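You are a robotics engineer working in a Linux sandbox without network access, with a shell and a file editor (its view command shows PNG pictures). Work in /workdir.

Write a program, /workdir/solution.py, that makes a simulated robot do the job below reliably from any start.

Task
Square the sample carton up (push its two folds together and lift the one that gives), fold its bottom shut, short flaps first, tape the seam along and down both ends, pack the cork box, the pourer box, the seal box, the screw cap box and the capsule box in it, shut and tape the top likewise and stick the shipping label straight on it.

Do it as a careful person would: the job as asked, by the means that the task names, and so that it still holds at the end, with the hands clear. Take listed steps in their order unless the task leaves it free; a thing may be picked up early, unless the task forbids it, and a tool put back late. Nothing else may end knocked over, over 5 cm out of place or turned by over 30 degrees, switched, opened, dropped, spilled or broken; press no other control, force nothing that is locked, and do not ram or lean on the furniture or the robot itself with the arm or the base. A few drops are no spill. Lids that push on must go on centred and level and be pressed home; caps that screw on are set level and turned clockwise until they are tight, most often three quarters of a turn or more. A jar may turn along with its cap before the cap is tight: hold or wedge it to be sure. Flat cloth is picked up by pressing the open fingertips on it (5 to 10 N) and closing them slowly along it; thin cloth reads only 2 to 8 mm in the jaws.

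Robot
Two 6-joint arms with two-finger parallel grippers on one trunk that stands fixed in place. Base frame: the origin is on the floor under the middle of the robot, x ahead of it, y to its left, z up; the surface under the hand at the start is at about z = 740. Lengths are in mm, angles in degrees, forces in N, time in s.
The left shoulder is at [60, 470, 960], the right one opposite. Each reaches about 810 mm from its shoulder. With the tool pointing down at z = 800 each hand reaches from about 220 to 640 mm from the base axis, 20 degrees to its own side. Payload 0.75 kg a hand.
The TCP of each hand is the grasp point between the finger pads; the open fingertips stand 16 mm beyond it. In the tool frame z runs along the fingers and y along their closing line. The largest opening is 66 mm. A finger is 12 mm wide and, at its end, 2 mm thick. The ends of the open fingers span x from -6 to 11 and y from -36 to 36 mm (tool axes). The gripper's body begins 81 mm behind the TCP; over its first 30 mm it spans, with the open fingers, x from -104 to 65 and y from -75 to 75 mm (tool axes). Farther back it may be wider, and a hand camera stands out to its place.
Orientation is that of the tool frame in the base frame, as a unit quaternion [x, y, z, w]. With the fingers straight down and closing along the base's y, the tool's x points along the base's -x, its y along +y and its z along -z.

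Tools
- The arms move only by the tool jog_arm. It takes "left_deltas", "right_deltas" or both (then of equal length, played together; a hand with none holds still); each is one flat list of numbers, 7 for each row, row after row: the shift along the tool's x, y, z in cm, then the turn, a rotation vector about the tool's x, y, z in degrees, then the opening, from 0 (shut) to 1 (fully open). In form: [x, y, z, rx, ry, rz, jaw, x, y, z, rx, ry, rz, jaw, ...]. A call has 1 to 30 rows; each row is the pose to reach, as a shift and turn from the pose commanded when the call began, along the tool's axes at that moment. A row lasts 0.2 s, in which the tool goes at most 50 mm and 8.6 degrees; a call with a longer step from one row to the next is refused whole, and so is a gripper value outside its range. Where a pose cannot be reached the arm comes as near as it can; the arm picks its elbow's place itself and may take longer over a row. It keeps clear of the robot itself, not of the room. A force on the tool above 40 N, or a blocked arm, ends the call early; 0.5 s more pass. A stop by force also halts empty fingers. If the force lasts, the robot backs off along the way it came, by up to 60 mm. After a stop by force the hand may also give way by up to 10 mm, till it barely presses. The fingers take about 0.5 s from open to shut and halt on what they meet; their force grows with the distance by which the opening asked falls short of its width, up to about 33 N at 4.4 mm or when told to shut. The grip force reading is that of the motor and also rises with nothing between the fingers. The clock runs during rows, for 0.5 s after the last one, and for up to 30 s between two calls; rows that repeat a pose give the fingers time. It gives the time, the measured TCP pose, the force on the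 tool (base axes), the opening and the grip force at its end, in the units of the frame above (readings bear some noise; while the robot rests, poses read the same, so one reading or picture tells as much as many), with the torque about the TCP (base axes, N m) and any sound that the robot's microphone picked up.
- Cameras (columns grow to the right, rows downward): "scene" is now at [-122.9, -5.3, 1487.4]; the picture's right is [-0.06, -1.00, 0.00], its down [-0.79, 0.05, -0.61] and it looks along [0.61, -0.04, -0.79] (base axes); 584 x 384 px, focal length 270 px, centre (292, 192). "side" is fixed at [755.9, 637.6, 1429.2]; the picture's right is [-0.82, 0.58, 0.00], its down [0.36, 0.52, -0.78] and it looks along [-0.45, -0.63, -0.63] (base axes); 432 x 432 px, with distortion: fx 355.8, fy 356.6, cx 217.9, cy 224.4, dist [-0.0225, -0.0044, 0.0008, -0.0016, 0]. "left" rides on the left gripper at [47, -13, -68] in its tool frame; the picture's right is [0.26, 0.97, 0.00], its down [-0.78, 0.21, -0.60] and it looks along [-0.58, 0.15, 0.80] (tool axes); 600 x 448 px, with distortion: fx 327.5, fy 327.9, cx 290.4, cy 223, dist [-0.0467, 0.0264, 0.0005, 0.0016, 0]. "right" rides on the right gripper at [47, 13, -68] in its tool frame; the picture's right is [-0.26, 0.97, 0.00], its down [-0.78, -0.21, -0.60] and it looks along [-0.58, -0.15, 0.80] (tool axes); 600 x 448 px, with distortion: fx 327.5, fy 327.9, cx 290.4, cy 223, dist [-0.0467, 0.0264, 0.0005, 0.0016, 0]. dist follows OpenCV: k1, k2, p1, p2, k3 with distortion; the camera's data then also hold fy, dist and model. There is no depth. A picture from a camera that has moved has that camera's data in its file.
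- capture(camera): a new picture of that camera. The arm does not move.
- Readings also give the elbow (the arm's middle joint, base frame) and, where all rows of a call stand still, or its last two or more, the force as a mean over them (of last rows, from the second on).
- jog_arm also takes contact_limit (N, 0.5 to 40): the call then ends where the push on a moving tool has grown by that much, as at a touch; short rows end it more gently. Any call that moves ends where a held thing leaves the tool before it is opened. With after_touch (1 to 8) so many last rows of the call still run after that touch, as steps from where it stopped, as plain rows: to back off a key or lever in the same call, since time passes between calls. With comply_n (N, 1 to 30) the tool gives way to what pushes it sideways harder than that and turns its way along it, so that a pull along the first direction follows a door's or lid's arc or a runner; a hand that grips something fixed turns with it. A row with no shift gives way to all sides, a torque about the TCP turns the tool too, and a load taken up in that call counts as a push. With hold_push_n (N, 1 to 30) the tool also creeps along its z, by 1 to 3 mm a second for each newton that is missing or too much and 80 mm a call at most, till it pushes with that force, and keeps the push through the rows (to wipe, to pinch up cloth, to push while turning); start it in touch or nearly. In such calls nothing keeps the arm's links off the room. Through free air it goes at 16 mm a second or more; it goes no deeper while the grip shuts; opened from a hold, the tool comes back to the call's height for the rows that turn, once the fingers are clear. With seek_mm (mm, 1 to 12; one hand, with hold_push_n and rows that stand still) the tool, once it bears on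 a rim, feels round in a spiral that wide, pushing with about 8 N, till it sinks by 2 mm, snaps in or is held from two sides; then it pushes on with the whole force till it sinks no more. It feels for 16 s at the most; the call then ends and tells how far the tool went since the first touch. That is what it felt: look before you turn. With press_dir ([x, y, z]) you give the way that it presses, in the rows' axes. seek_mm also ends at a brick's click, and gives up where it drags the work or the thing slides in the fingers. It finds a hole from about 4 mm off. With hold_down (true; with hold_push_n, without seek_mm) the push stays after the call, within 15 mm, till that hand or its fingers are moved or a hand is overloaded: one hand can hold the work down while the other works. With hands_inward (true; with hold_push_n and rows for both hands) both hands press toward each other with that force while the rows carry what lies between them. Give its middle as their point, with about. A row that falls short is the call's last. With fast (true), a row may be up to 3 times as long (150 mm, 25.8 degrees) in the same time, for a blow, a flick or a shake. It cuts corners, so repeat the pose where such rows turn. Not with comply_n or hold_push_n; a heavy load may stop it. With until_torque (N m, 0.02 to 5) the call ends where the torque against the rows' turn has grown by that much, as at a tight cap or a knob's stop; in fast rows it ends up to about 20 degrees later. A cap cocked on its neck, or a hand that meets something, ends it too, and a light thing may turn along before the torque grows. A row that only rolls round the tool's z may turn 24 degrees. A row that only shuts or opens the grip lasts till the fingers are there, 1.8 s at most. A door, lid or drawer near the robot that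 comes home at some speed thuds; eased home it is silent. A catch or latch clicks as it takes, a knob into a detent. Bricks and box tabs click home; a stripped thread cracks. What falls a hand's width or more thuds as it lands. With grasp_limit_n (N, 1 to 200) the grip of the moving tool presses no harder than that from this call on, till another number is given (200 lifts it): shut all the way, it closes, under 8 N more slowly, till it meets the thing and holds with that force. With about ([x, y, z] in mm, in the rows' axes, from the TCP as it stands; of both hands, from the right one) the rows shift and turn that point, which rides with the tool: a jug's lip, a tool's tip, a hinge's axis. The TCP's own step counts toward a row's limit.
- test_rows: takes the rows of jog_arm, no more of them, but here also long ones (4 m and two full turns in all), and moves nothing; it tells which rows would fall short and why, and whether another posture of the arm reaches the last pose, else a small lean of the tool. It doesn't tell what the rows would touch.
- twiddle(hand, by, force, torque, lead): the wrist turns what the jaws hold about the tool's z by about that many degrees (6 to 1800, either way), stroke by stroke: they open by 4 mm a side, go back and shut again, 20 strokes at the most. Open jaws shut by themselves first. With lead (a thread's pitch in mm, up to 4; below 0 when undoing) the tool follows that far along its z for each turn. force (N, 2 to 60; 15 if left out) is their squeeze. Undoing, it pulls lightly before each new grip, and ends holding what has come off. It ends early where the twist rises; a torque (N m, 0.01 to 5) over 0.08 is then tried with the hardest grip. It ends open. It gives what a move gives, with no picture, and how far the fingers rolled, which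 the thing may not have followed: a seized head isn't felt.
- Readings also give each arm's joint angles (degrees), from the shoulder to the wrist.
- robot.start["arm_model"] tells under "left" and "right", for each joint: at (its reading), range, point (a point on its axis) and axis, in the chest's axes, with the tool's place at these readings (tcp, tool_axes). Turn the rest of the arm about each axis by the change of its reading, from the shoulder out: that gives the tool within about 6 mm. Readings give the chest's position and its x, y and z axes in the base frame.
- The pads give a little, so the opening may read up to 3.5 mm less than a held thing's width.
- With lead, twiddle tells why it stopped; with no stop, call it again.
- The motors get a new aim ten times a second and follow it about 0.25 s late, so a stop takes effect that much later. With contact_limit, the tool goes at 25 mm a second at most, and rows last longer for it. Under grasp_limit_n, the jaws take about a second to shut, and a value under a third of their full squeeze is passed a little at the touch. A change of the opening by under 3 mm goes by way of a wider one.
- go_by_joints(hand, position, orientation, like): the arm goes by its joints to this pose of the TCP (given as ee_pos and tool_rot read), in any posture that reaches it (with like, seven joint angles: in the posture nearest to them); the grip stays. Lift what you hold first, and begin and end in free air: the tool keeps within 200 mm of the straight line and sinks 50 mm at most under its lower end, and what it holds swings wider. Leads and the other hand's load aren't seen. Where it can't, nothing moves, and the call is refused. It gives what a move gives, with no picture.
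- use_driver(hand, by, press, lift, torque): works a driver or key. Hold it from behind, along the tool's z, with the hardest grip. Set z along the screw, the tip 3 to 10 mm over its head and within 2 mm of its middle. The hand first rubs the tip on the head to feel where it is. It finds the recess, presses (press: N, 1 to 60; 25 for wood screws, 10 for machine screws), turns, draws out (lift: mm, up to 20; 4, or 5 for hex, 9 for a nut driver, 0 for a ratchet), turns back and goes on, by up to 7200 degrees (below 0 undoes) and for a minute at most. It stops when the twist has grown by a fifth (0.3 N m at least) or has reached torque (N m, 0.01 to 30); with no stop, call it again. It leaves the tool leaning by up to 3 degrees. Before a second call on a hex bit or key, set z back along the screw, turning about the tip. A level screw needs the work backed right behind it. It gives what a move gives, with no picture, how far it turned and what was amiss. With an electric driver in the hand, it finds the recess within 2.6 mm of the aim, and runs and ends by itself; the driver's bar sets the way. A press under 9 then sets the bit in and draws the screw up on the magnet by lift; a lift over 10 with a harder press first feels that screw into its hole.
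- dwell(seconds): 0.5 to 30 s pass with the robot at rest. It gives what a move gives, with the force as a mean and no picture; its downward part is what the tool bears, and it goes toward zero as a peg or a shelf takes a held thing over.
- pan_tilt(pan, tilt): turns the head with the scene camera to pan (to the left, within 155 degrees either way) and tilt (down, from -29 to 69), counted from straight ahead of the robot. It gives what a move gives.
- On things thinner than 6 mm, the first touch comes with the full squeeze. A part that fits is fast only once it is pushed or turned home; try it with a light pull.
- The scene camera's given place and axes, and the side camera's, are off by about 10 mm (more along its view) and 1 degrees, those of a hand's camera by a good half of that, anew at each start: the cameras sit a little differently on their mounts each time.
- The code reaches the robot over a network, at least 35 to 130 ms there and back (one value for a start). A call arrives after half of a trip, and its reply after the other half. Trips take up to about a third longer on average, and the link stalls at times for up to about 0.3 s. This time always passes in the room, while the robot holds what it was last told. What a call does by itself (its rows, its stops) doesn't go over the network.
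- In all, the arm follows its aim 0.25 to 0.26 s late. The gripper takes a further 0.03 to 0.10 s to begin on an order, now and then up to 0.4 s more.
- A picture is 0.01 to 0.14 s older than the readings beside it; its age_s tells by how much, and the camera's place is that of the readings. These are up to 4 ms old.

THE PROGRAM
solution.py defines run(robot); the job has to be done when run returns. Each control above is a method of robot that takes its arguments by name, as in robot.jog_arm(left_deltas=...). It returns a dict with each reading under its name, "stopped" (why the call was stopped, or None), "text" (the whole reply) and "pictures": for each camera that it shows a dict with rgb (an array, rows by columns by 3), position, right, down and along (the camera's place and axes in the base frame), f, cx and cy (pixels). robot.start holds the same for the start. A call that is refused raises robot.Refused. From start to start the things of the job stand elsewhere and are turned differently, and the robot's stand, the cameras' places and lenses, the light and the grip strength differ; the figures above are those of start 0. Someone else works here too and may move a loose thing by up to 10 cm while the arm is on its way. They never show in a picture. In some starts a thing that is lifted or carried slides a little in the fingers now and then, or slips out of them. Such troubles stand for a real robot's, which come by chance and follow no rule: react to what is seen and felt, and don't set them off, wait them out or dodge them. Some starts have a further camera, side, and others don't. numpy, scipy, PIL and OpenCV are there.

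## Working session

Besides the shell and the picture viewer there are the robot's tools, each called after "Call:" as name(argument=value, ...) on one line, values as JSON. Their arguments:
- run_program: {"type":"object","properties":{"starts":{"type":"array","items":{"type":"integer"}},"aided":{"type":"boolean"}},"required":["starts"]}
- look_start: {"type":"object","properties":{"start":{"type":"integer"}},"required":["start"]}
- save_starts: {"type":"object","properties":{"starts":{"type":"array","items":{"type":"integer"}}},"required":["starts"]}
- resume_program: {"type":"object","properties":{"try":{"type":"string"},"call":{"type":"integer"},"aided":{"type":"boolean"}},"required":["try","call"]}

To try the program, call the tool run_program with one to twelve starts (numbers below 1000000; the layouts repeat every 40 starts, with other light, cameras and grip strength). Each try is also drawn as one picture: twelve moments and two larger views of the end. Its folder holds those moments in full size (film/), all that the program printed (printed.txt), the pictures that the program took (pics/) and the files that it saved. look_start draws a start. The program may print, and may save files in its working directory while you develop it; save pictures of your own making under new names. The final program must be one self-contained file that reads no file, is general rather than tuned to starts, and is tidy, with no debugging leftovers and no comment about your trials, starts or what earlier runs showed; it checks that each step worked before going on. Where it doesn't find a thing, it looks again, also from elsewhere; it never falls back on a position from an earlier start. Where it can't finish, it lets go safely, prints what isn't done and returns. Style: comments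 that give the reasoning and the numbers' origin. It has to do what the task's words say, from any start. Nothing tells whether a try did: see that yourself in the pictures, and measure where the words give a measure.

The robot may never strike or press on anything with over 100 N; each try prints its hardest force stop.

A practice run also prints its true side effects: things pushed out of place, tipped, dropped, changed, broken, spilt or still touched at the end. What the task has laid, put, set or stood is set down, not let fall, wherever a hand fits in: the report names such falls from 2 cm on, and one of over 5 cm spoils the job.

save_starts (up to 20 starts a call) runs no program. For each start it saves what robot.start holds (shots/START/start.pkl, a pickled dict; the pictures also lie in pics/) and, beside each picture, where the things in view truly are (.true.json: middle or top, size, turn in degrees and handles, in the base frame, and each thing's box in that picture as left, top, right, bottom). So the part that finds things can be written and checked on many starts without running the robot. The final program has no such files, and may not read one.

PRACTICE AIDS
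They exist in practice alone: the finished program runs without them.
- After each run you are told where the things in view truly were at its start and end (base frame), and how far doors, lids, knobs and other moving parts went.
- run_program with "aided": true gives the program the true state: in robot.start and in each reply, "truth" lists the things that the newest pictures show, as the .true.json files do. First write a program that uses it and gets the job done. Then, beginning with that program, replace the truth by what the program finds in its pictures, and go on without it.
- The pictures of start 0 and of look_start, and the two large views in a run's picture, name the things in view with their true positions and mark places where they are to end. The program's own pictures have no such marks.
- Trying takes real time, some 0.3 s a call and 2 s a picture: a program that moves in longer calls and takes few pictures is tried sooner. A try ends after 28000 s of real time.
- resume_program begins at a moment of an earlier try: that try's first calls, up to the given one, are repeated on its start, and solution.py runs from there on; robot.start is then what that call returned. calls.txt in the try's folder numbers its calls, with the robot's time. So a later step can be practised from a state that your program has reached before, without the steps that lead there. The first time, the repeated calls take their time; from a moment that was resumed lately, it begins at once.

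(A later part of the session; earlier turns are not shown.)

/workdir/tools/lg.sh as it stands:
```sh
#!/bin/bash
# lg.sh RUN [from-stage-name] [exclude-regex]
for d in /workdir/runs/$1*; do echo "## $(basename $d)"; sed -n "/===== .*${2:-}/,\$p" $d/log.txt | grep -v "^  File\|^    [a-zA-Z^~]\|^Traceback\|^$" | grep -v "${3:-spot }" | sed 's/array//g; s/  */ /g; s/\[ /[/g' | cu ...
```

Call:
run_program(starts=[10,4,1], aided=true)

```text
start 10: the program ran to its end; ended at 305 s after 180 calls; force stops 2, the hardest at 40 N; side effects: sample carton right bottom is still touched; sample carton front bottom is still touched; sample carton left bottom is still touched; picture: runs/068_start10/film.png
truly, at the start (base frame, mm): sample carton middle [414.0, -164.0, 742.0], turned -87.0 degrees; cork box middle [443.0, 165.0, 759.0], turned -163.0 degrees; sample carton inside top [369.0, -167.0, 828.0], turned -87.0 degrees; pourer box middle [429.0, 56.0, 760.0], turned -40.0 degrees; seal box middle [549.0, 268.0, 757.0], turned 93.0 degrees; screw cap box middle [306.0, 205.0, 758.0], turned 39.0 degrees; capsule box middle [380.0, 312.0, 760.0], turned 1.0 degrees; shipping label middle [603.0, 74.0, 815.0], turned -54.0 degrees; label feeder middle [624.0, 89.0, 777.0], turned -54.0 degrees; sample carton left bottom flap middle [322.0, -134.0, 749.0], turned to 0.0 degrees (shut 90.0, open 0.0); sample carton front bottom flap middle [320.0, -170.0, 742.0], turned to 0.0 degrees (shut 90.0, open 0.0); sample carton left wall middle [412.0, -129.0, 749.0], turned to 2.0 degrees (shut 90.0, open 0.0); sample carton left top flap middle [502.0, -124.0, 749.0], turned to 0.0 degrees (shut 90.0, open 0.0); sample carton back bottom flap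 middle [330.0, -339.0, 752.0], turned to 0.0 degrees (shut 90.0, open 0.0); sample carton front top flap middle [508.0, -159.0, 742.0], turned to 0.0 degrees (shut 90.0, open 0.0); sample carton back wall middle [423.0, -334.0, 752.0], turned to 178.0 degrees (shut 90.0, open 0.0)
truly, at the end (base frame, mm): sample carton middle [295.0, -156.0, 878.0], turned -87.0 degrees; cork box middle [443.0, 165.0, 759.0], turned -163.0 degrees; sample carton inside top [382.0, -152.0, 922.0], turned -87.0 degrees; pourer box middle [457.0, 380.0, 760.0], turned 120.0 degrees; seal box middle [549.0, 268.0, 757.0], turned 93.0 degrees; screw cap box middle [306.0, 205.0, 758.0], turned 39.0 degrees; capsule box middle [380.0, 312.0, 760.0], turned 1.0 degrees; shipping label middle [603.0, 74.0, 815.0], turned -54.0 degrees; sample carton right bottom flap middle [380.0, -232.0, 961.0], turned to 32.0 degrees (shut 90.0, open 0.0); sample carton left bottom flap middle [378.0, -28.0, 963.0], turned to 24.7 degrees (shut 90.0, open 0.0); sample carton front bottom flap middle [292.0, -156.0, 972.0], turned to -5.9 degrees (shut 90.0, open 0.0); sample carton right wall middle [386.0, -254.0, 877.0], turned to 102.9 degrees (shut 90.0, open 0.0); sample carton left wall middle [372.0, -11.0, 877.0], turned to 102.9 degrees (shut 90.0, open 0.0); sample carton back bottom flap middle [466.0, -109.0, 970.0], turned to -3.9 degrees (shut 90.0, open 0.0); sample carton back wall middle [462.0, -109.0, 876.0], turned to 77.1 degrees (shut 90.0, open 0.0); sample carton right top flap middle [384.0, -254.0, 787.0], turned to -0.0 degrees (shut 90.0, open 0.0)
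truly, parts that move: sample carton left bottom flap turns from 90 (shut) to 0 (open) degrees: 0 at the start, 0 to 45.8 on the way, 24.7 at the end; sample carton front bottom flap turns from 90 (shut) to 0 (open) degrees: 0 at the start, -6.9 to 0 on the way, -5.9 at the end; sample carton left wall turns from 90 (shut) to 0 (open) degrees: 2 at the start, 2 to 126.3 on the way, 102.9 at the end; sample carton left top flap turns from 90 (shut) to 0 (open) degrees: 0 at the start, 0 to 0 on the way, 0 at the end; sample carton back bottom flap turns from 90 (shut) to 0 (open) degrees: 0 at the start, -10.5 to 0 on the way, -3.9 at the end; sample carton front top flap turns from 90 (shut) to 0 (open) degrees: 0 at the start, 0 to 0 on the way, 0 at the end; sample carton back wall turns from 90 (shut) to 0 (open) degrees: 178 at the start, 53.7 to 178 on the way, 77.1 at the end; sample carton right bottom flap turns from 90 (shut) to 0 (open) degrees: -0 at the start, -0 to 35.9 on the way, 32 at the end
FAILED close_bottom Stuck('a long flap does not give')

start 4: the program ran to its end; ended at 352 s after 217 calls; force stops 0; side effects: sample carton back bottom is still touched; sample carton right bottom is still touched; picture: runs/068_start4/film.png
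truly, at the start (base frame, mm): sample carton middle [377.0, -104.0, 742.0], turned -76.0 degrees; cork box middle [427.0, 298.0, 759.0], turned 98.0 degrees; sample carton inside top [334.0, -115.0, 828.0], turned -76.0 degrees; pourer box middle [342.0, 101.0, 760.0], turned -147.0 degrees; seal box middle [472.0, 136.0, 757.0], turned 113.0 degrees; screw cap box middle [327.0, 324.0, 758.0], turned 132.0 degrees; capsule box middle [506.0, 286.0, 760.0], turned -97.0 degrees; shipping label middle [631.0, 201.0, 815.0], turned -98.0 degrees; sample carton left bottom flap middle [281.0, -92.0, 749.0], turned to 0.0 degrees (shut 90.0, open 0.0); sample carton front bottom flap middle [286.0, -127.0, 742.0], turned to 0.0 degrees (shut 90.0, open 0.0); sample carton left wall middle [368.0, -70.0, 749.0], turned to 2.0 degrees (shut 90.0, open 0.0); label feeder middle [657.0, 197.0, 777.0], turned -98.0 degrees; sample carton left top flap middle [456.0, -48.0, 749.0], turned to 0.0 degrees (shut 90.0, open 0.0); sample carton front top flap middle [468.0, -81.0, 742.0], turned to 0.0 degrees (shut 90.0, open 0.0); sample carton back bottom flap middle [328.0, -292.0, 752.0], turned to 0.0 degrees (shut 90.0, open 0.0); sample carton back wall middle [419.0, -269.0, 752.0], turned to 178.0 degrees (shut 90.0, open 0.0)
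truly, at the end (base frame, mm): sample carton middle [189.0, -349.0, 983.0], turned -80.0 degrees; cork box middle [427.0, 298.0, 759.0], turned 98.0 degrees; sample carton inside top [270.0, -309.0, 1019.0], turned -80.0 degrees; pourer box middle [395.0, 403.0, 760.0], turned -149.0 degrees; seal box middle [472.0, 136.0, 757.0], turned 113.0 degrees; screw cap box middle [327.0, 324.0, 758.0], turned 132.0 degrees; capsule box middle [506.0, 286.0, 760.0], turned -97.0 degrees; shipping label middle [631.0, 201.0, 815.0], turned -98.0 degrees; sample carton right bottom flap middle [284.0, -404.0, 1138.0], turned to 3.6 degrees (shut 90.0, open 0.0); sample carton right wall middle [292.0, -455.0, 1064.0], turned to 71.7 degrees (shut 90.0, open 0.0); sample carton back bottom flap middle [356.0, -311.0, 1089.0], turned to -6.9 degrees (shut 90.0, open 0.0); sample carton back wall middle [359.0, -363.0, 1011.0], turned to 108.3 degrees (shut 90.0, open 0.0); sample carton right top flap middle [300.0, -504.0, 989.0], turned to 0.7 degrees (shut 90.0, open 0.0); sample carton back top flap middle [364.0, -415.0, 933.0], turned to 4.8 degrees (shut 90.0, open 0.0); sample carton front bottom flap middle [179.0, -297.0, 1061.0], turned to -1.5 degrees (shut 90.0, open 0.0); sample carton left bottom flap middle [248.0, -207.0, 1004.0], turned to 1.1 degrees (shut 90.0, open 0.0)
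truly, parts that move: sample carton left bottom flap turns from 90 (shut) to 0 (open) degrees: 0 at the start, 0 to 4.3 on the way, 1.1 at the end; sample carton front bottom flap turns from 90 (shut) to 0 (open) degrees: 0 at the start, -8.4 to 0.1 on the way, -1.5 at the end; sample carton left wall turns from 90 (shut) to 0 (open) degrees: 2 at the start, 2 to 135 on the way, 90.5 at the end; sample carton left top flap turns from 90 (shut) to 0 (open) degrees: 0 at the start, -1.8 to 0 on the way, -1.8 at the end; sample carton front top flap turns from 90 (shut) to 0 (open) degrees: 0 at the start, -1.4 to 0.9 on the way, -1.4 at the end; sample carton back bottom flap turns from 90 (shut) to 0 (open) degrees: 0 at the start, -8.7 to 0 on the way, -6.9 at the end; sample carton back wall turns from 90 (shut) to 0 (open) degrees: 178 at the start, 45 to 178 on the way, 108.3 at the end; sample carton right bottom flap turns from 90 (shut) to 0 (open) degrees: -0 at the start, -0 to 13.5 on the way, 3.6 at the end
FAILED close_bottom Stuck('the carton is not standing as it should')

start 1: the program ran to its end; ended at 360 s after 215 calls; force stops 1, the hardest at 40 N; side effects: sample carton front bottom is still touched; sample carton left bottom is still touched; picture: runs/068_start1/film.png
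truly, at the start (base frame, mm): sample carton middle [475.0, -61.0, 742.0], turned -86.0 degrees; cork box middle [451.0, 155.0, 759.0], turned 118.0 degrees; sample carton inside top [430.0, -64.0, 828.0], turned -86.0 degrees; pourer box middle [367.0, 367.0, 760.0], turned -169.0 degrees; seal box middle [632.0, 277.0, 757.0], turned -147.0 degrees; screw cap box middle [333.0, 200.0, 758.0], turned 109.0 degrees; capsule box middle [486.0, 304.0, 760.0], turned -149.0 degrees; shipping label middle [590.0, 129.0, 815.0], turned -84.0 degrees; sample carton left bottom flap middle [382.0, -33.0, 749.0], turned to 0.0 degrees (shut 90.0, open 0.0); sample carton front bottom flap middle [381.0, -68.0, 742.0], turned to 0.0 degrees (shut 90.0, open 0.0); sample carton back bottom flap middle [393.0, -237.0, 752.0], turned to 0.0 degrees (shut 90.0, open 0.0); sample carton left wall middle [472.0, -26.0, 749.0], turned to 2.0 degrees (shut 90.0, open 0.0); label feeder middle [616.0, 131.0, 777.0], turned -84.0 degrees; sample carton back wall middle [487.0, -231.0, 752.0], turned to 178.0 degrees (shut 90.0, open 0.0); sample carton left top flap middle [562.0, -20.0, 749.0], turned to 0.0 degrees (shut 90.0, open 0.0); sample carton front top flap middle [568.0, -54.0, 742.0], turned to 0.0 degrees (shut 90.0, open 0.0)
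truly, at the end (base frame, mm): sample carton middle [436.0, 194.0, 1018.0], turned 175.0 degrees; cork box middle [456.0, 438.0, 759.0], turned 90.0 degrees; sample carton inside top [431.0, 97.0, 1016.0], turned 175.0 degrees; pourer box middle [367.0, 367.0, 760.0], turned -169.0 degrees; seal box middle [632.0, 277.0, 757.0], turned -147.0 degrees; screw cap box middle [333.0, 200.0, 758.0], turned 109.0 degrees; capsule box middle [486.0, 304.0, 760.0], turned -149.0 degrees; shipping label middle [591.0, 131.0, 833.0], turned -84.0 degrees; sample carton front bottom flap middle [358.0, 158.0, 1055.0], turned to -5.2 degrees (shut 90.0, open 0.0); sample carton left bottom flap middle [432.0, 78.0, 1116.0], turned to 1.5 degrees (shut 90.0, open 0.0); sample carton left wall middle [506.0, 116.0, 1082.0], turned to 69.2 degrees (shut 90.0, open 0.0); sample carton front top flap middle [512.0, 235.0, 982.0], turned to -1.4 degrees (shut 90.0, open 0.0); sample carton left top flap middle [580.0, 154.0, 1048.0], turned to -1.2 degrees (shut 90.0, open 0.0); sample carton back bottom flap middle [396.0, 2.0, 962.0], turned to -13.1 degrees (shut 90.0, open 0.0); sample carton back wall middle [468.0, 50.0, 928.0], turned to 110.8 degrees (shut 90.0, open 0.0); sample carton right bottom flap middle [323.0, 90.0, 899.0], turned to -0.8 degrees (shut 90.0, open 0.0)
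truly, parts that move: sample carton left bottom flap turns from 90 (shut) to 0 (open) degrees: 0 at the start, 0 to 47.5 on the way, 1.5 at the end; sample carton front bottom flap turns from 90 (shut) to 0 (open) degrees: 0 at the start, -6.2 to 17.1 on the way, -5.2 at the end; sample carton back bottom flap turns from 90 (shut) to 0 (open) degrees: 0 at the start, -28.6 to 0 on the way, -13.1 at the end; sample carton left wall turns from 90 (shut) to 0 (open) degrees: 2 at the start, 2 to 135 on the way, 69.2 at the end; sample carton back wall turns from 90 (shut) to 0 (open) degrees: 178 at the start, 45 to 178 on the way, 110.8 at the end; sample carton left top flap turns from 90 (shut) to 0 (open) degrees: 0 at the start, -1.2 to 0 on the way, -1.2 at the end; sample carton front top flap turns from 90 (shut) to 0 (open) degrees: 0 at the start, -4.8 to 0.1 on the way, -1.4 at the end; sample carton back top flap turns from 90 (shut) to 0 (open) degrees: 0 at the start, 0 to 0.3 on the way, 0.3 at the end
FAILED close_bottom Stuck('the carton is not standing as it should')
```

```bash
cd /workdir && W=140 tools/lg.sh 068 open_up 'spot \|rolling\|raising\|carry the\|squeezed\|watch lifted\|force 14\|force 3 '
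```

```text
## 068_start1
100 ===== 3 open_up t 190.9 cpu 12
118 v42 heights ({'left': -0.9566228413282714, 'right': -0.698247783184911}, {'left': ([-122.5, -10.3, 3.4]), 'right': ([293.8, -34.6, 10.6]
120 v42 force 8 {'left': ([-120.2, -6.7, 5.8]), 'right': ([288. , -36.5, 12.1])} 409.3
145 v48 heights ({'left': -0.4329706528438235, 'right': -0.5934958815506661}, {'left': ([-125.7, -11. , 3.2]), 'right': ([293.7, -33.1, 10.1
147 v48 force 8 {'left': ([-119.1, -11.9, 7.2]), 'right': ([289.8, -33.7, 10.8])} 409.5
149 v48 force 20 {'left': ([-119.5, 1.7, 12.5]), 'right': ([288. , -35.5, 12.9])} 409.2
150 v48 lifted {'left': ([-118.3, 2.8, 13.1]), 'right': ([279.9, -35.3, 61.8])} 403.0
159 v51 carton [390.5 -86.1 -94.7 61.2] 72.6
159 true c[388, -128, 818] yaw -95.2 tilt 89.9 th 60.5 [0, 0, 0, 0]
159 ===== 4 stand_up t 264.2 cpu 15
166 v54 carton [390.5 -86.9 -95.1 60.8] 72.0
166 true c[388, -128, 818] yaw -95.1 tilt 90.0 th 60.5 [0, 0, 0, 0]
174 v57 carton [358.9 -131.8 -89.7 2.6 0.3 1.5 -0.1 -0.6] 78.4
174 true c[360, -130, 876] yaw -90.3 tilt 0.0 th 89.4 [0, 0, 0, 0]
174 ===== 5 close_bottom t 290.4 cpu 16
184 v60 carton [359.2 -129.3 -90.4 0.6 -0.1 -0.7 -0.3 -0.4] 85.6
184 true c[360, -130, 876] yaw -90.3 tilt 0.1 th 89.4 [0, 0, 0, 0]
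186 watch down lF[-3,-2,-9] rF[-2,9,-7] c[366, -130, 876] yaw -86.3 tilt 0.2 th 114.4 [35, 13, -4, -15]
187 force {'left': [-1.9, 11.0, 31.0]}
188 REPLY stopped in row 2 (left hand): the force on the tool passed its limit at 40 N (the readings are from after the stop); the commanded
189 watch settled lF[0,0,0] rF[0,0,0] c[352, -127, 876] yaw -86.3 tilt 0.2 th 117.6 [46, 5, -2, -25]
191 watch clamp lF[0,0,0] rF[0,-1,0] c[356, -123, 877] yaw -89.4 tilt 0.1 th 119.0 [22, 5, -1, -12]
193 watch turned lF[-1,1,-6] rF[0,-2,1] c[352, -124, 876] yaw -90.0 tilt 0.2 th 120.3 [37, -5, 13, -20]
195 watch 40 lF[0,-1,-6] rF[-3,7,-3] c[313, -123, 876] yaw -108.4 tilt 0.2 th 133.6 [37, -10, 17, -28]
197 watch 90 lF[0,0,-6] rF[1,-5,3] c[308, -125, 876] yaw -113.0 tilt 0.1 th 134.5 [36, -9, 15, -27]
199 watch open lF[3,-2,-6] rF[0,-4,3] c[329, -133, 876] yaw -111.8 tilt 0.3 th 131.7 [32, 0, 3, -22]
201 watch 40 lF[0,1,1] rF[0,-4,3] c[369, -115, 884] yaw -137.4 tilt 7.0 th 131.3 [21, 0, 0, -13]
203 watch 90 lF[3,-2,-13] rF[-1,-3,2] c[382, -123, 876] yaw -141.3 tilt 0.2 th 135.0 [27, 0, -1, -19]
205 watch off lF[2,-3,-12] rF[-1,-6,3] c[396, -139, 878] yaw -133.1 tilt 1.0 th 124.3 [27, -1, -3, -15]
209 v73 carton [471.8 -194.2 -43.5 0.1 87. 87. 51.2 46.5] 6.5
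209 true c[441, -138, 911] yaw -104.9 tilt 17.2 th 96.0 [26, -1, -6, -13]
212 v75 carton [500.4 -63.3 -90. -0.1 87. 87. 48. 44.3] 1.3
212 true c[454, 122, 974] yaw 174.5 tilt 67.6 th 69.2 [2, -1, -5, -13]
215 v77 carton [394.5 -113. -73.4 -0.1 87. 87. 47.3 49.1] 1.5
215 true c[452, 122, 973] yaw 174.6 tilt 67.2 th 69.2 [2, -1, -5, -13]
 ~~~~~~~~~~~~~~~^^
arms.Stuck: the carton is not standing as it should
## 068_start10
69 ===== 3 open_up t 148.1 cpu 9
88 v30 heights ({'left': 0.09065104736118901, 'right': -1.174813779882811}, {'left': ([-124.5, -10.9, 3.9]), 'right': ([293.9, -9.6, 10.9])}
90 v30 force 8 {'left': ([-108.7, -18.4, 13. ]), 'right': ([279.4, -9.7, 12.3])} 388.2
116 v36 heights ({'left': 0.20533552987872117, 'right': -1.2541581836898104}, {'left': ([-123.5, -9.2, 4.4]), 'right': ([294.1, -10. , 11.1]
118 v36 force 8 {'left': ([-106.5, -23.1, 10.9]), 'right': ([275.6, -10.9, 13.7])} 382.3
129 REPLY stopped in row 5 (left hand): the force on the tool passed its limit at 40 N (the readings are from after the stop); the commanded
137 v39 heights ({'left': 0.06731319580849249, 'right': -1.0052072575016382}, {'left': ([-119.8, -15.5, 4.1]), 'right': ([293.4, -9.9, 9.4])
139 v39 force 8 {'left': ([-126.7, 0.1, 6.8]), 'right': ([284.2, -10.8, 10.4])} 411.1
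141 v39 force 20 {'left': ([-124.5, 15.4, 14.2]), 'right': ([284.8, -14.2, 11.6])} 410.3
142 v39 lifted {'left': ([-123.7, 16.1, 15.2]), 'right': ([275.5, -11.9, 63.6])} 403.1
151 v42 carton [410.1 -137.5 -87.3 54.9] 73.4
151 true c[414, -185, 813] yaw -87.1 tilt 89.9 th 55.1 [0, 0, 0, 0]
151 ===== 4 stand_up t 243.7 cpu 12
158 v45 carton [409.1 -139.2 -87. 55.5] 71.0
158 true c[414, -186, 813] yaw -87.1 tilt 90.0 th 55.1 [0, 0, 0, 0]
166 v48 carton [360.2 -132.3 -89.6 6.7 0.1 0.8 0. 0.2] 80.4
166 true c[361, -127, 876] yaw -89.9 tilt 0.0 th 84.7 [0, 0, 0, 0]
166 ===== 5 close_bottom t 272.0 cpu 14
173 v51 carton [360. -131. -90.4 4.2 0.1 5.9 -1. -0.9] 83.6
173 true c[361, -128, 876] yaw -89.8 tilt 0.1 th 84.7 [0, 0, 0, 0]
174 force {'right': [-0.2, -9.0, 29.5]}
175 watch down lF[0,-8,-11] rF[1,8,-12] c[370, -129, 876] yaw -85.3 tilt 0.0 th 103.0 [40, 34, -7, -8]
176 REPLY stopped in row 2 (right hand): the force on the tool passed its limit at 40 N (the readings are from after the stop); the commande
177 watch settled lF[0,0,0] rF[0,0,0] c[371, -129, 876] yaw -85.1 tilt 0.1 th 102.5 [46, 36, -7, -10]
179 watch clamp lF[1,0,0] rF[0,1,0] c[376, -128, 876] yaw -87.0 tilt 0.1 th 102.2 [22, 32, -6, -3]
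180 REPLY stopped in row 8 (left hand): the arm was blocked; the commanded pose is now the measured one []
 ~~~~~~~~~~~~~~~^^
arms.Stuck: a long flap does not give
## 068_start4
75 ===== 3 open_up t 161.4 cpu 9
93 v30 heights ({'left': 1.707791908765512, 'right': -0.9369999227748167}, {'left': ([-125.1, -10.3, 5.5]), 'right': ([294.3, -33.8, 11.4])}
95 v30 force 8 {'left': ([-120. , -9. , 5.6]), 'right': ([290.2, -34.1, 12.8])} 411.1
121 v36 heights ({'left': 1.6389578148712873, 'right': -1.0016893308805948}, {'left': ([-123.4, -10.3, 6. ]), 'right': ([293.9, -35. , 10.5]
123 v36 force 8 {'left': ([-110.5, -12.3, 15.4]), 'right': ([277.4, -36. , 11.6])} 388.7
147 v42 heights ({'left': 1.4949454367354749, 'right': -1.0444881912090977}, {'left': ([-123.5, -8.4, 5.6]), 'right': ([294. , -35.6, 9.7])}
149 v42 force 8 {'left': ([-118.2, -3.2, 7.1]), 'right': ([291.8, -36.9, 10.6])} 411.4
151 force {'left': [-6.9, 31.3, -1.2]}
151 v42 force 20 {'left': ([-112. , 18.6, 15.7]), 'right': ([294.3, -42.5, 10.5])} 410.9
152 v42 lifted {'left': ([-111.7, 20.3, 16.5]), 'right': ([286. , -40.7, 61. ])} 404.8
161 v45 carton [378.1 -106.6 -78.8 61. ] 78.7
161 true c[387, -141, 818] yaw -77.9 tilt 90.0 th 60.8 [0, 0, 0, 0]
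161 ===== 4 stand_up t 257.7 cpu 11
167 v48 carton [378.5 -105.1 -78.3 60.9] 84.3
167 true c[387, -141, 818] yaw -77.8 tilt 90.0 th 60.8 [0, 0, 0, 0]
175 v51 carton [366.5 -132.3 -90. 1.6 0.9 2.1 -0.4 0.4] 84.5
175 true c[365, -124, 876] yaw -89.8 tilt 0.0 th 90.5 [0, 0, 0, 0]
175 ===== 5 close_bottom t 282.6 cpu 13
185 v54 carton [366.9 -125.3 -90.4 -2.2 -1.6 -1.8 -0.9 0.1] 80.7
185 true c[365, -124, 876] yaw -89.8 tilt 0.1 th 90.5 [0, 0, 0, 0]
187 watch down lF[-1,6,0] rF[-2,3,-2] c[367, -129, 876] yaw -88.8 tilt 0.2 th 135.0 [2, 2, -1, -1]
191 watch settled lF[0,1,0] rF[-2,1,-1] c[366, -126, 877] yaw -89.7 tilt 0.3 th 135.0 [2, 2, -1, -1]
193 watch clamp lF[-1,-2,-1] rF[0,-5,0] c[351, -110, 877] yaw -91.2 tilt 0.2 th 133.1 [3, 2, -1, -1]
195 watch turned lF[0,-5,-6] rF[1,-4,-1] c[363, -109, 876] yaw -101.9 tilt 0.0 th 135.0 [4, 1, -1, -2]
197 watch 40 lF[-1,-5,-5] rF[0,6,-3] c[338, -123, 879] yaw -122.8 tilt 1.8 th 135.0 [2, 5, -2, 0]
198 force {'right': [-12.8, -9.2, 26.3]}
199 watch 90 lF[-1,-4,-5] rF[3,7,-14] c[365, -114, 875] yaw -119.8 tilt 2.3 th 128.5 [1, 10, -5, -5]
201 watch open lF[1,-4,-4] rF[0,4,-12] c[358, -125, 877] yaw -110.9 tilt 3.8 th 134.1 [1, 14, -8, -3]
203 watch 40 lF[5,-4,-3] rF[-2,13,-12] c[388, -132, 881] yaw -125.4 tilt 7.9 th 135.0 [1, 13, -8, -3]
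204 force {'left': [-8.9, 11.1, 24.2], 'right': [0.0, -10.1, 27.0]}
205 watch 90 lF[7,-7,-12] rF[-1,13,-12] c[395, -131, 877] yaw -131.5 tilt 6.1 th 135.0 [1, 11, -7, -4]
207 watch off lF[4,-2,-1] rF[0,2,0] c[405, -161, 920] yaw -124.3 tilt 27.1 th 114.8 [1, 3, -1, -9]
211 v67 carton [425.5 -250.1 -112.1 -0.2 87. 87. 48. 48.9] 10.1
211 true c[365, -166, 957] yaw -108.4 tilt 6.9 th 135.0 [0, 7, -3, -6]
214 v69 carton [435.2 -230. -58.5 0. 87. 87. 48. 47.9] 6.2
214 true c[320, -119, 946] yaw -90.5 tilt 8.7 th 90.5 [1, 5, 0, -7]
217 v71 carton [280.5 -243.6 -87.1 -0.4 87. 87. 47.8 48. ] 7.4
217 true c[274, -356, 996] yaw -79.6 tilt 33.8 th 71.8 [1, 4, -2, -7]
 ~~~~~~~~~~~~~~~^^
arms.Stuck: the carton is not standing as it should
```

```bash
cd /workdir && wc -l src/*.py dev/*.py && ls tmp | head -80
```

```text
   149 src/arms.py
    97 src/body.py
   102 src/carry.py
    92 src/flaps.py
    91 src/handle.py
   100 src/job.py
   119 src/kin.py
    52 src/label.py
   229 src/look.py
   163 src/pack.py
   133 src/plan.py
    56 src/shapes.py
   209 src/sight.py
   200 src/square.py
    59 dev/arm0.py
   154 dev/arms.py
    55 dev/body.py
    30 dev/cam0.py
    88 dev/dbg.py
   102 dev/dbg2.py
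    22 dev/dbg3.py
    35 dev/dbg4.py
    89 dev/kin.py
    36 dev/mock.py
    32 dev/off.py
  2494 total
__pycache__
a.png
a50.py
all.pkl
b.png
ba.py
c.png
c1.png
c1.py
c2.png
c2.py
c3.png
c4.png
c_side_758_side.png
c_side_765_side.png
c_side_768_side.png
c_side_770_side.png
c_side_772_side.png
c_side_774_side.png
c_side_776_side.png
d1.out
d1.py
d2.py
d3.py
d4.py
d5.py
d6.py
dist.py
e1.py
e10.py
e2.py
e3.py
e4.py
e5.py
e6.py
e7.py
e8.py
e9.py
edges.py
f1.py
f2.py
f3.py
f4.py
lay.py
lg.py
lg2.py
lg3.py
m0.png
m1.png
ov.py
pnp.py
s1.py
s2.py
stiff.py
stiff2.py
t.py
t1.py
t2.py
t3.py
t4.py
t5.py
t6.py
t7.py
v.py
v0.png
v1.png
v16.png
v26.png
v3.png
v8.png
```

```bash
cd /workdir && cat src/flaps.py src/body.py
```

```text
from square import *

SPRUNG = (87, 87, 48, 48)
FINGER_U = 79.0
FINGER_PITCH = 37.0

def fingers_inward(C, h, over):
    return aimed(C.yaw + 90 + 90 * SIDE[h], FINGER_PITCH, 180 * over)

def on_short_flap(C, h, side, over, angle, off=0):
    """Jaws astride the long flap on this side, the inner fingertip on the short flap at this hand's end."""
    r = np.interp(angle, [0, 90], [62, LENGTH / 2 - FINGER_U])
    T = tip_at(C.on_flap(SIDE[h] > 0, angle, r, side * WIDTH / 2, off), fingers_inward(C, h, over), x=np.interp(angle, [20, 50], [9, -4] if over else [-4, 9]))
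    return Stop(T, (-SIDE[h] * cosd(angle) * C.u - sind(angle) * UP) * angle / 45, 1.0)

def clamping(C, h, side, over, angle):
    return swung(on_short_flap(C, h, side, over, 90).pose, C.at(0, side * WIDTH / 2, 0), C.u, side * angle)

def on_long_flap(C, h, side, over, angle, r=55, off=0, jaw=1.0, press=0):
    """The outer fingertip on the long flap."""
    R = fingers_inward(C, h, over)
    T = tip_at(C.on_flap(2 + (side > 0), angle, r, SIDE[h] * FINGER_U, off), R, x=-4 if over else 9, y=33 * jaw * np.sign(side * C.v @ R[:, 1]))
    return Stop(T, (-side * cosd(angle) * C.v - sind(angle) * UP) * (press or np.interp(angle, [0, 15, 90], [0, 0.7, 2.5])) * (off == 0), jaw)

def flap_way(C, h, side, over, clamps):
    at = (C, h, side, over)
    start = 22 if clamps else 0
    return dict(short=[on_short_flap(*at, 0, 35)] + [on_short_flap(*at, a) for a in np.linspace(0, 90 if clamps else 99, 10)],
                turn=[Stop(clamping(*at, a)) for a in (16, 32, 48) if clamps],
                long=[on_long_flap(*at, start, 28, 24), on_long_flap(*at, start, 55, 12)] + [on_long_flap(*at, a) for a in np.linspace(start, 90, 8)])

def pressing_way(C, over):
    """The left hand comes down astride the seam, a fingertip on each long flap."""
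    on = on_long_flap(C, "left", 1, over, 90).pose
    return [Stop(shifted(on, z * UP), -force * UP, 1.0) for z, force in ((90, 0), (55, 0), (40, 1), (0, 4), (0, 10))]

class Folder(Squarer):
    def best_flap_style(self, C, h, side, room):
        """The left hand works on this side of the seam and clamps its long flap, the right one on the other."""
        poses = lambda style: [stop.pose for part in flap_way(C, h, *style, h == "left").values() for stop in part]
        return best_of([(-SIDE[h] * side, over) for over in (0, 1)], lambda style, floor: self.rate(h, poses(style), hand_points(66), room, floor))

    def fold_flaps(self):
        # The hands press on the two corners that are still a little sharp, which squares the carton; overturning swaps them.
        side, style, first, second = 1 if self.carton.rim == UPRIGHT else -1, {}, "left", "right"

        def plan():
            for h in HANDS:
                style[h] = self.best_flap_style(self.carton, h, side, self.room(["carton"]))[1]
            return {h: flap_way(self.carton, h, *style[h], h == first)["short"][:1] for h in HANDS}

        self.approach(plan, dict(left=1.0, right=1.0), lambda: self.carton.T, self.follow_carton)
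        C = self.carton
        way = {h: flap_way(C, h, *style[h], h == first) for h in HANDS}
        self.lead("a short flap", **{h: way[h]["short"] for h in HANDS}, step=7)
        self.watch("down")
        self.settle(*HANDS, tol=1.2)
        self.watch("settled")
        self.lead("a long flap", **{first: Stop(jaw=0.0)}, hold=2)
        self.watch("clamp")
        self.lead("a long flap", **{first: way[first]["turn"]}, deg=5)
        self.watch("turned")
        self.trim[second] = np.zeros(6)
        self.lead("a long flap", **{second: way[second]["long"][:6]}, step=9)
        self.watch("40")
        self.lead("a long flap", **{second: way[second]["long"][6:] + [on_long_flap(C, second, *style[second], 90, jaw=0.0, press=8)]}, step=7)
        self.watch("90")
        self.lead("a long flap", **{first: [clamping(C, first, *style[first], 22), Stop(push=FREE, jaw=1.0)]}, hold=1)
        self.watch("open")
        self.trim[first] = np.zeros(6)
        self.lead("a long flap", **{first: way[first]["long"][:5]}, step=9)
        self.watch("40")
        self.lead("a long flap", **{first: way[first]["long"][5:] + [on_long_flap(C, first, *style[first], 90, press=10)]}, step=7)
        self.watch("90")
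        self.lead("a long flap", **{second: [Stop(push=FREE), shifted(self.want(second), 90 * UP + 40 * SIDE[second] * C.u)]}, step=20)
        self.watch("off")
        self.place(C.folded(90, 90, 90, 90))

    def best_press(self, C, room):
        return best_of((0, 1), lambda over, floor: self.rate("left", poses_of(pressing_way(C, over)), hand_points(66), room, floor))

    def press_shut(self):
        plan = lambda: {"left": pressing_way(self.carton, self.best_press(self.carton, self.room(["carton"]))[1])}
        self.lead("the long flaps", **self.approach(plan, dict(left=1.0), lambda: self.carton.T, self.follow_carton), step=8)
        self.place(self.carton.folded(90, 90, 90, 90))
        self.watch("pressed")

    def unhand(self, *flaps):
        """Take the left hand off the flaps, which are then expected to stand like this."""
        self.lead("the flaps", left=[Stop(push=FREE), shifted(self.want("left"), 90 * UP)], step=14)
        self.place(self.carton.folded(*flaps))
        self.follow_carton(self.glance(*HANDS))
from kin import *
from scipy.spatial.distance import cdist

TABLE = 740.0

def lattice(*ranges, step=15.0):
    axes = [np.linspace(a, b, max(2, int(np.ceil(abs(b - a) / step)) + 1)) for a, b in ranges]
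    P = np.stack(np.meshgrid(*axes, indexing="ij"), -1).reshape(-1, 3)
    return P[np.any((P == P.min(0)) | (P == P.max(0)), 1)]

def finger_points():
    P = []
    for z in (16, 8, -2, -12, -23, -34, -45, -57):
        f = min((16 - z) / 61, 1)
        for x in np.linspace(-4 - 21 * f, 9 + 16 * f, 2 if f < 0.2 else 3):
            P += [[x, 0, z], [x, 2 + 25 * f, z]]
    return np.array(P)

FINGER = finger_points()
PALM = np.vstack([lattice((-22, 22), (-76, 76), (-92, -68), step=24), lattice((45, 65), (-22, 22), (-92, -64), step=22),
                  lattice((-112, -65), (-25, 25), (-135, -92), step=25), lattice((-65, 45), (-15, 15), (-125, -95), step=30),
                  lattice((-32, 32), (-36, 36), (-230, -92), step=36)])
LINK_RADIUS = 32.0

def hand_points(opening, spare=0):
    """The gripper's skin in the tool frame, without the last `spare` mm of the fingers."""
    F = FINGER[FINGER[:, 2] <= 16 - spare] + [0, opening / 2, 0]
    return np.vstack([F, F * [1, -1, 1], PALM])

def link_points(hand, q):
    P = fk(hand, q, True)[1]
    return np.vstack([np.linspace(P[2], P[3], 9), np.linspace(P[0], P[2], 5)[1:-1]])

def skin(blocks, step=20.0):
    return np.vstack([apply(T, lattice(*[(-s / 2, s / 2) for s in size], step=step)) for T, size in blocks])

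class Blocks:
    """Upright or turned cuboids, each a (pose of its middle, size)."""
    def __init__(self, blocks):
        self.axes = np.hstack([T[:3, :3] for T, _ in blocks])
        self.origin = np.hstack([T[:3, 3] @ T[:3, :3] for T, _ in blocks])
        self.half = np.hstack([size for _, size in blocks]) / 2

    def distances(self, P):
        d = (np.abs(P @ self.axes - self.origin) - self.half).reshape(len(P), -1, 3)
        out = np.maximum(d, 0)
        return np.sqrt(np.einsum("ijk,ijk->ij", out, out)) + np.minimum(d.max(2), 0)

    def distance(self, P):
        return self.distances(P).min()

FIXED = [(pose([600, 0, TABLE - 50]), [1000, 2400, 100]), (pose([-100, 0, 783]), [500, 1300, 100]),
         (pose([-190, 0, 1200]), [120, 120, 800]), (pose([30, 470, 875]), [190, 130, 90]), (pose([30, -470, 875]), [190, 130, 90])]

LENGTH, WIDTH, FLAP, CARD = 244.0, 173.0, 86.0, 3.2
LONG_WALL, SHORT_WALL = 101.0, 94.0
BOTTOM_UP, UPRIGHT = FLAP + LONG_WALL, CARD / 2 + LONG_WALL

class Carton:
    """The opened carton standing on the table. u runs along the seam, away from the left arm; v across it; z up from the long flaps' creases.
    skew: how far its corners are from square."""
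    def __init__(self, x, y, yaw, rim, flaps=(0, 0, 0, 0), skew=0):
        self.x, self.y, self.yaw, self.rim, self.flaps, self.skew = x, y, yaw, rim, tuple(flaps), skew
        self.T = pose([x, y, TABLE + rim], yawed(yaw))
        self.u, self.v = self.T[:3, 0], self.T[:3, 1]

    def at(self, u, v, z):
        return apply(self.T, [u, v, z])

    def folded(self, *flaps):
        return Carton(self.x, self.y, self.yaw, self.rim, flaps)

    def placed(self, x, y, yaw, skew=0):
        return Carton(x, y, yaw, self.rim, self.flaps, skew)

    def hinge(self, k):
        """Frame on the crease of flap k (0, 1: short at -u, +u; 2, 3: long at -v, +v): x along it, y inward, z up."""
        across = yawed(-self.skew)[:, 1] * WIDTH / 2
        p, a = (((-LENGTH / 2, 0, -3.5), -90 - self.skew), ((LENGTH / 2, 0, -3.5), 90 - self.skew), (-across, 0), (across, 180))[k]
        return self.T @ pose(p, yawed(a))

    def on_flap(self, k, angle, r, along=0, off=0):
        """The point on the outer face of flap k, r from its crease, when the flap is folded in by that angle; `along` is its v or u."""
        return apply(self.hinge(k) @ pose([0, 0, 0], rx(np.radians(-angle))), [along * (-1, 1, 1, -1)[k], -CARD / 2 - off, r])

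    def blocks(self):
        out = []
        for k, angle in enumerate(self.flaps):
            H, width, depth = self.hinge(k), (WIDTH, LENGTH)[k > 1], self.rim - 3.5 * (k < 2)
            out.append((H @ pose([0, 0, -depth / 2]), [width, CARD, depth]))
            out.append((H @ pose([0, 0, 0], rx(np.radians(-angle))) @ pose([0, 0, FLAP / 2]), [width - 4, CARD, FLAP]))
        return out

# Gun frame: origin in the roller's middle, x along the handle toward the roller, y to the side where the tape runs, z along the roller.
ROLLER = 12.0
GUN = ([(pose([-229, -34, 0]), [132, 22, 28]), (pose([-26, -10, 0]), [60, 36, 56])]
       + [(pose([-103, -61, 0], yawed(a)), [99, 41, 58]) for a in (0, 45, 90, 135)])
```

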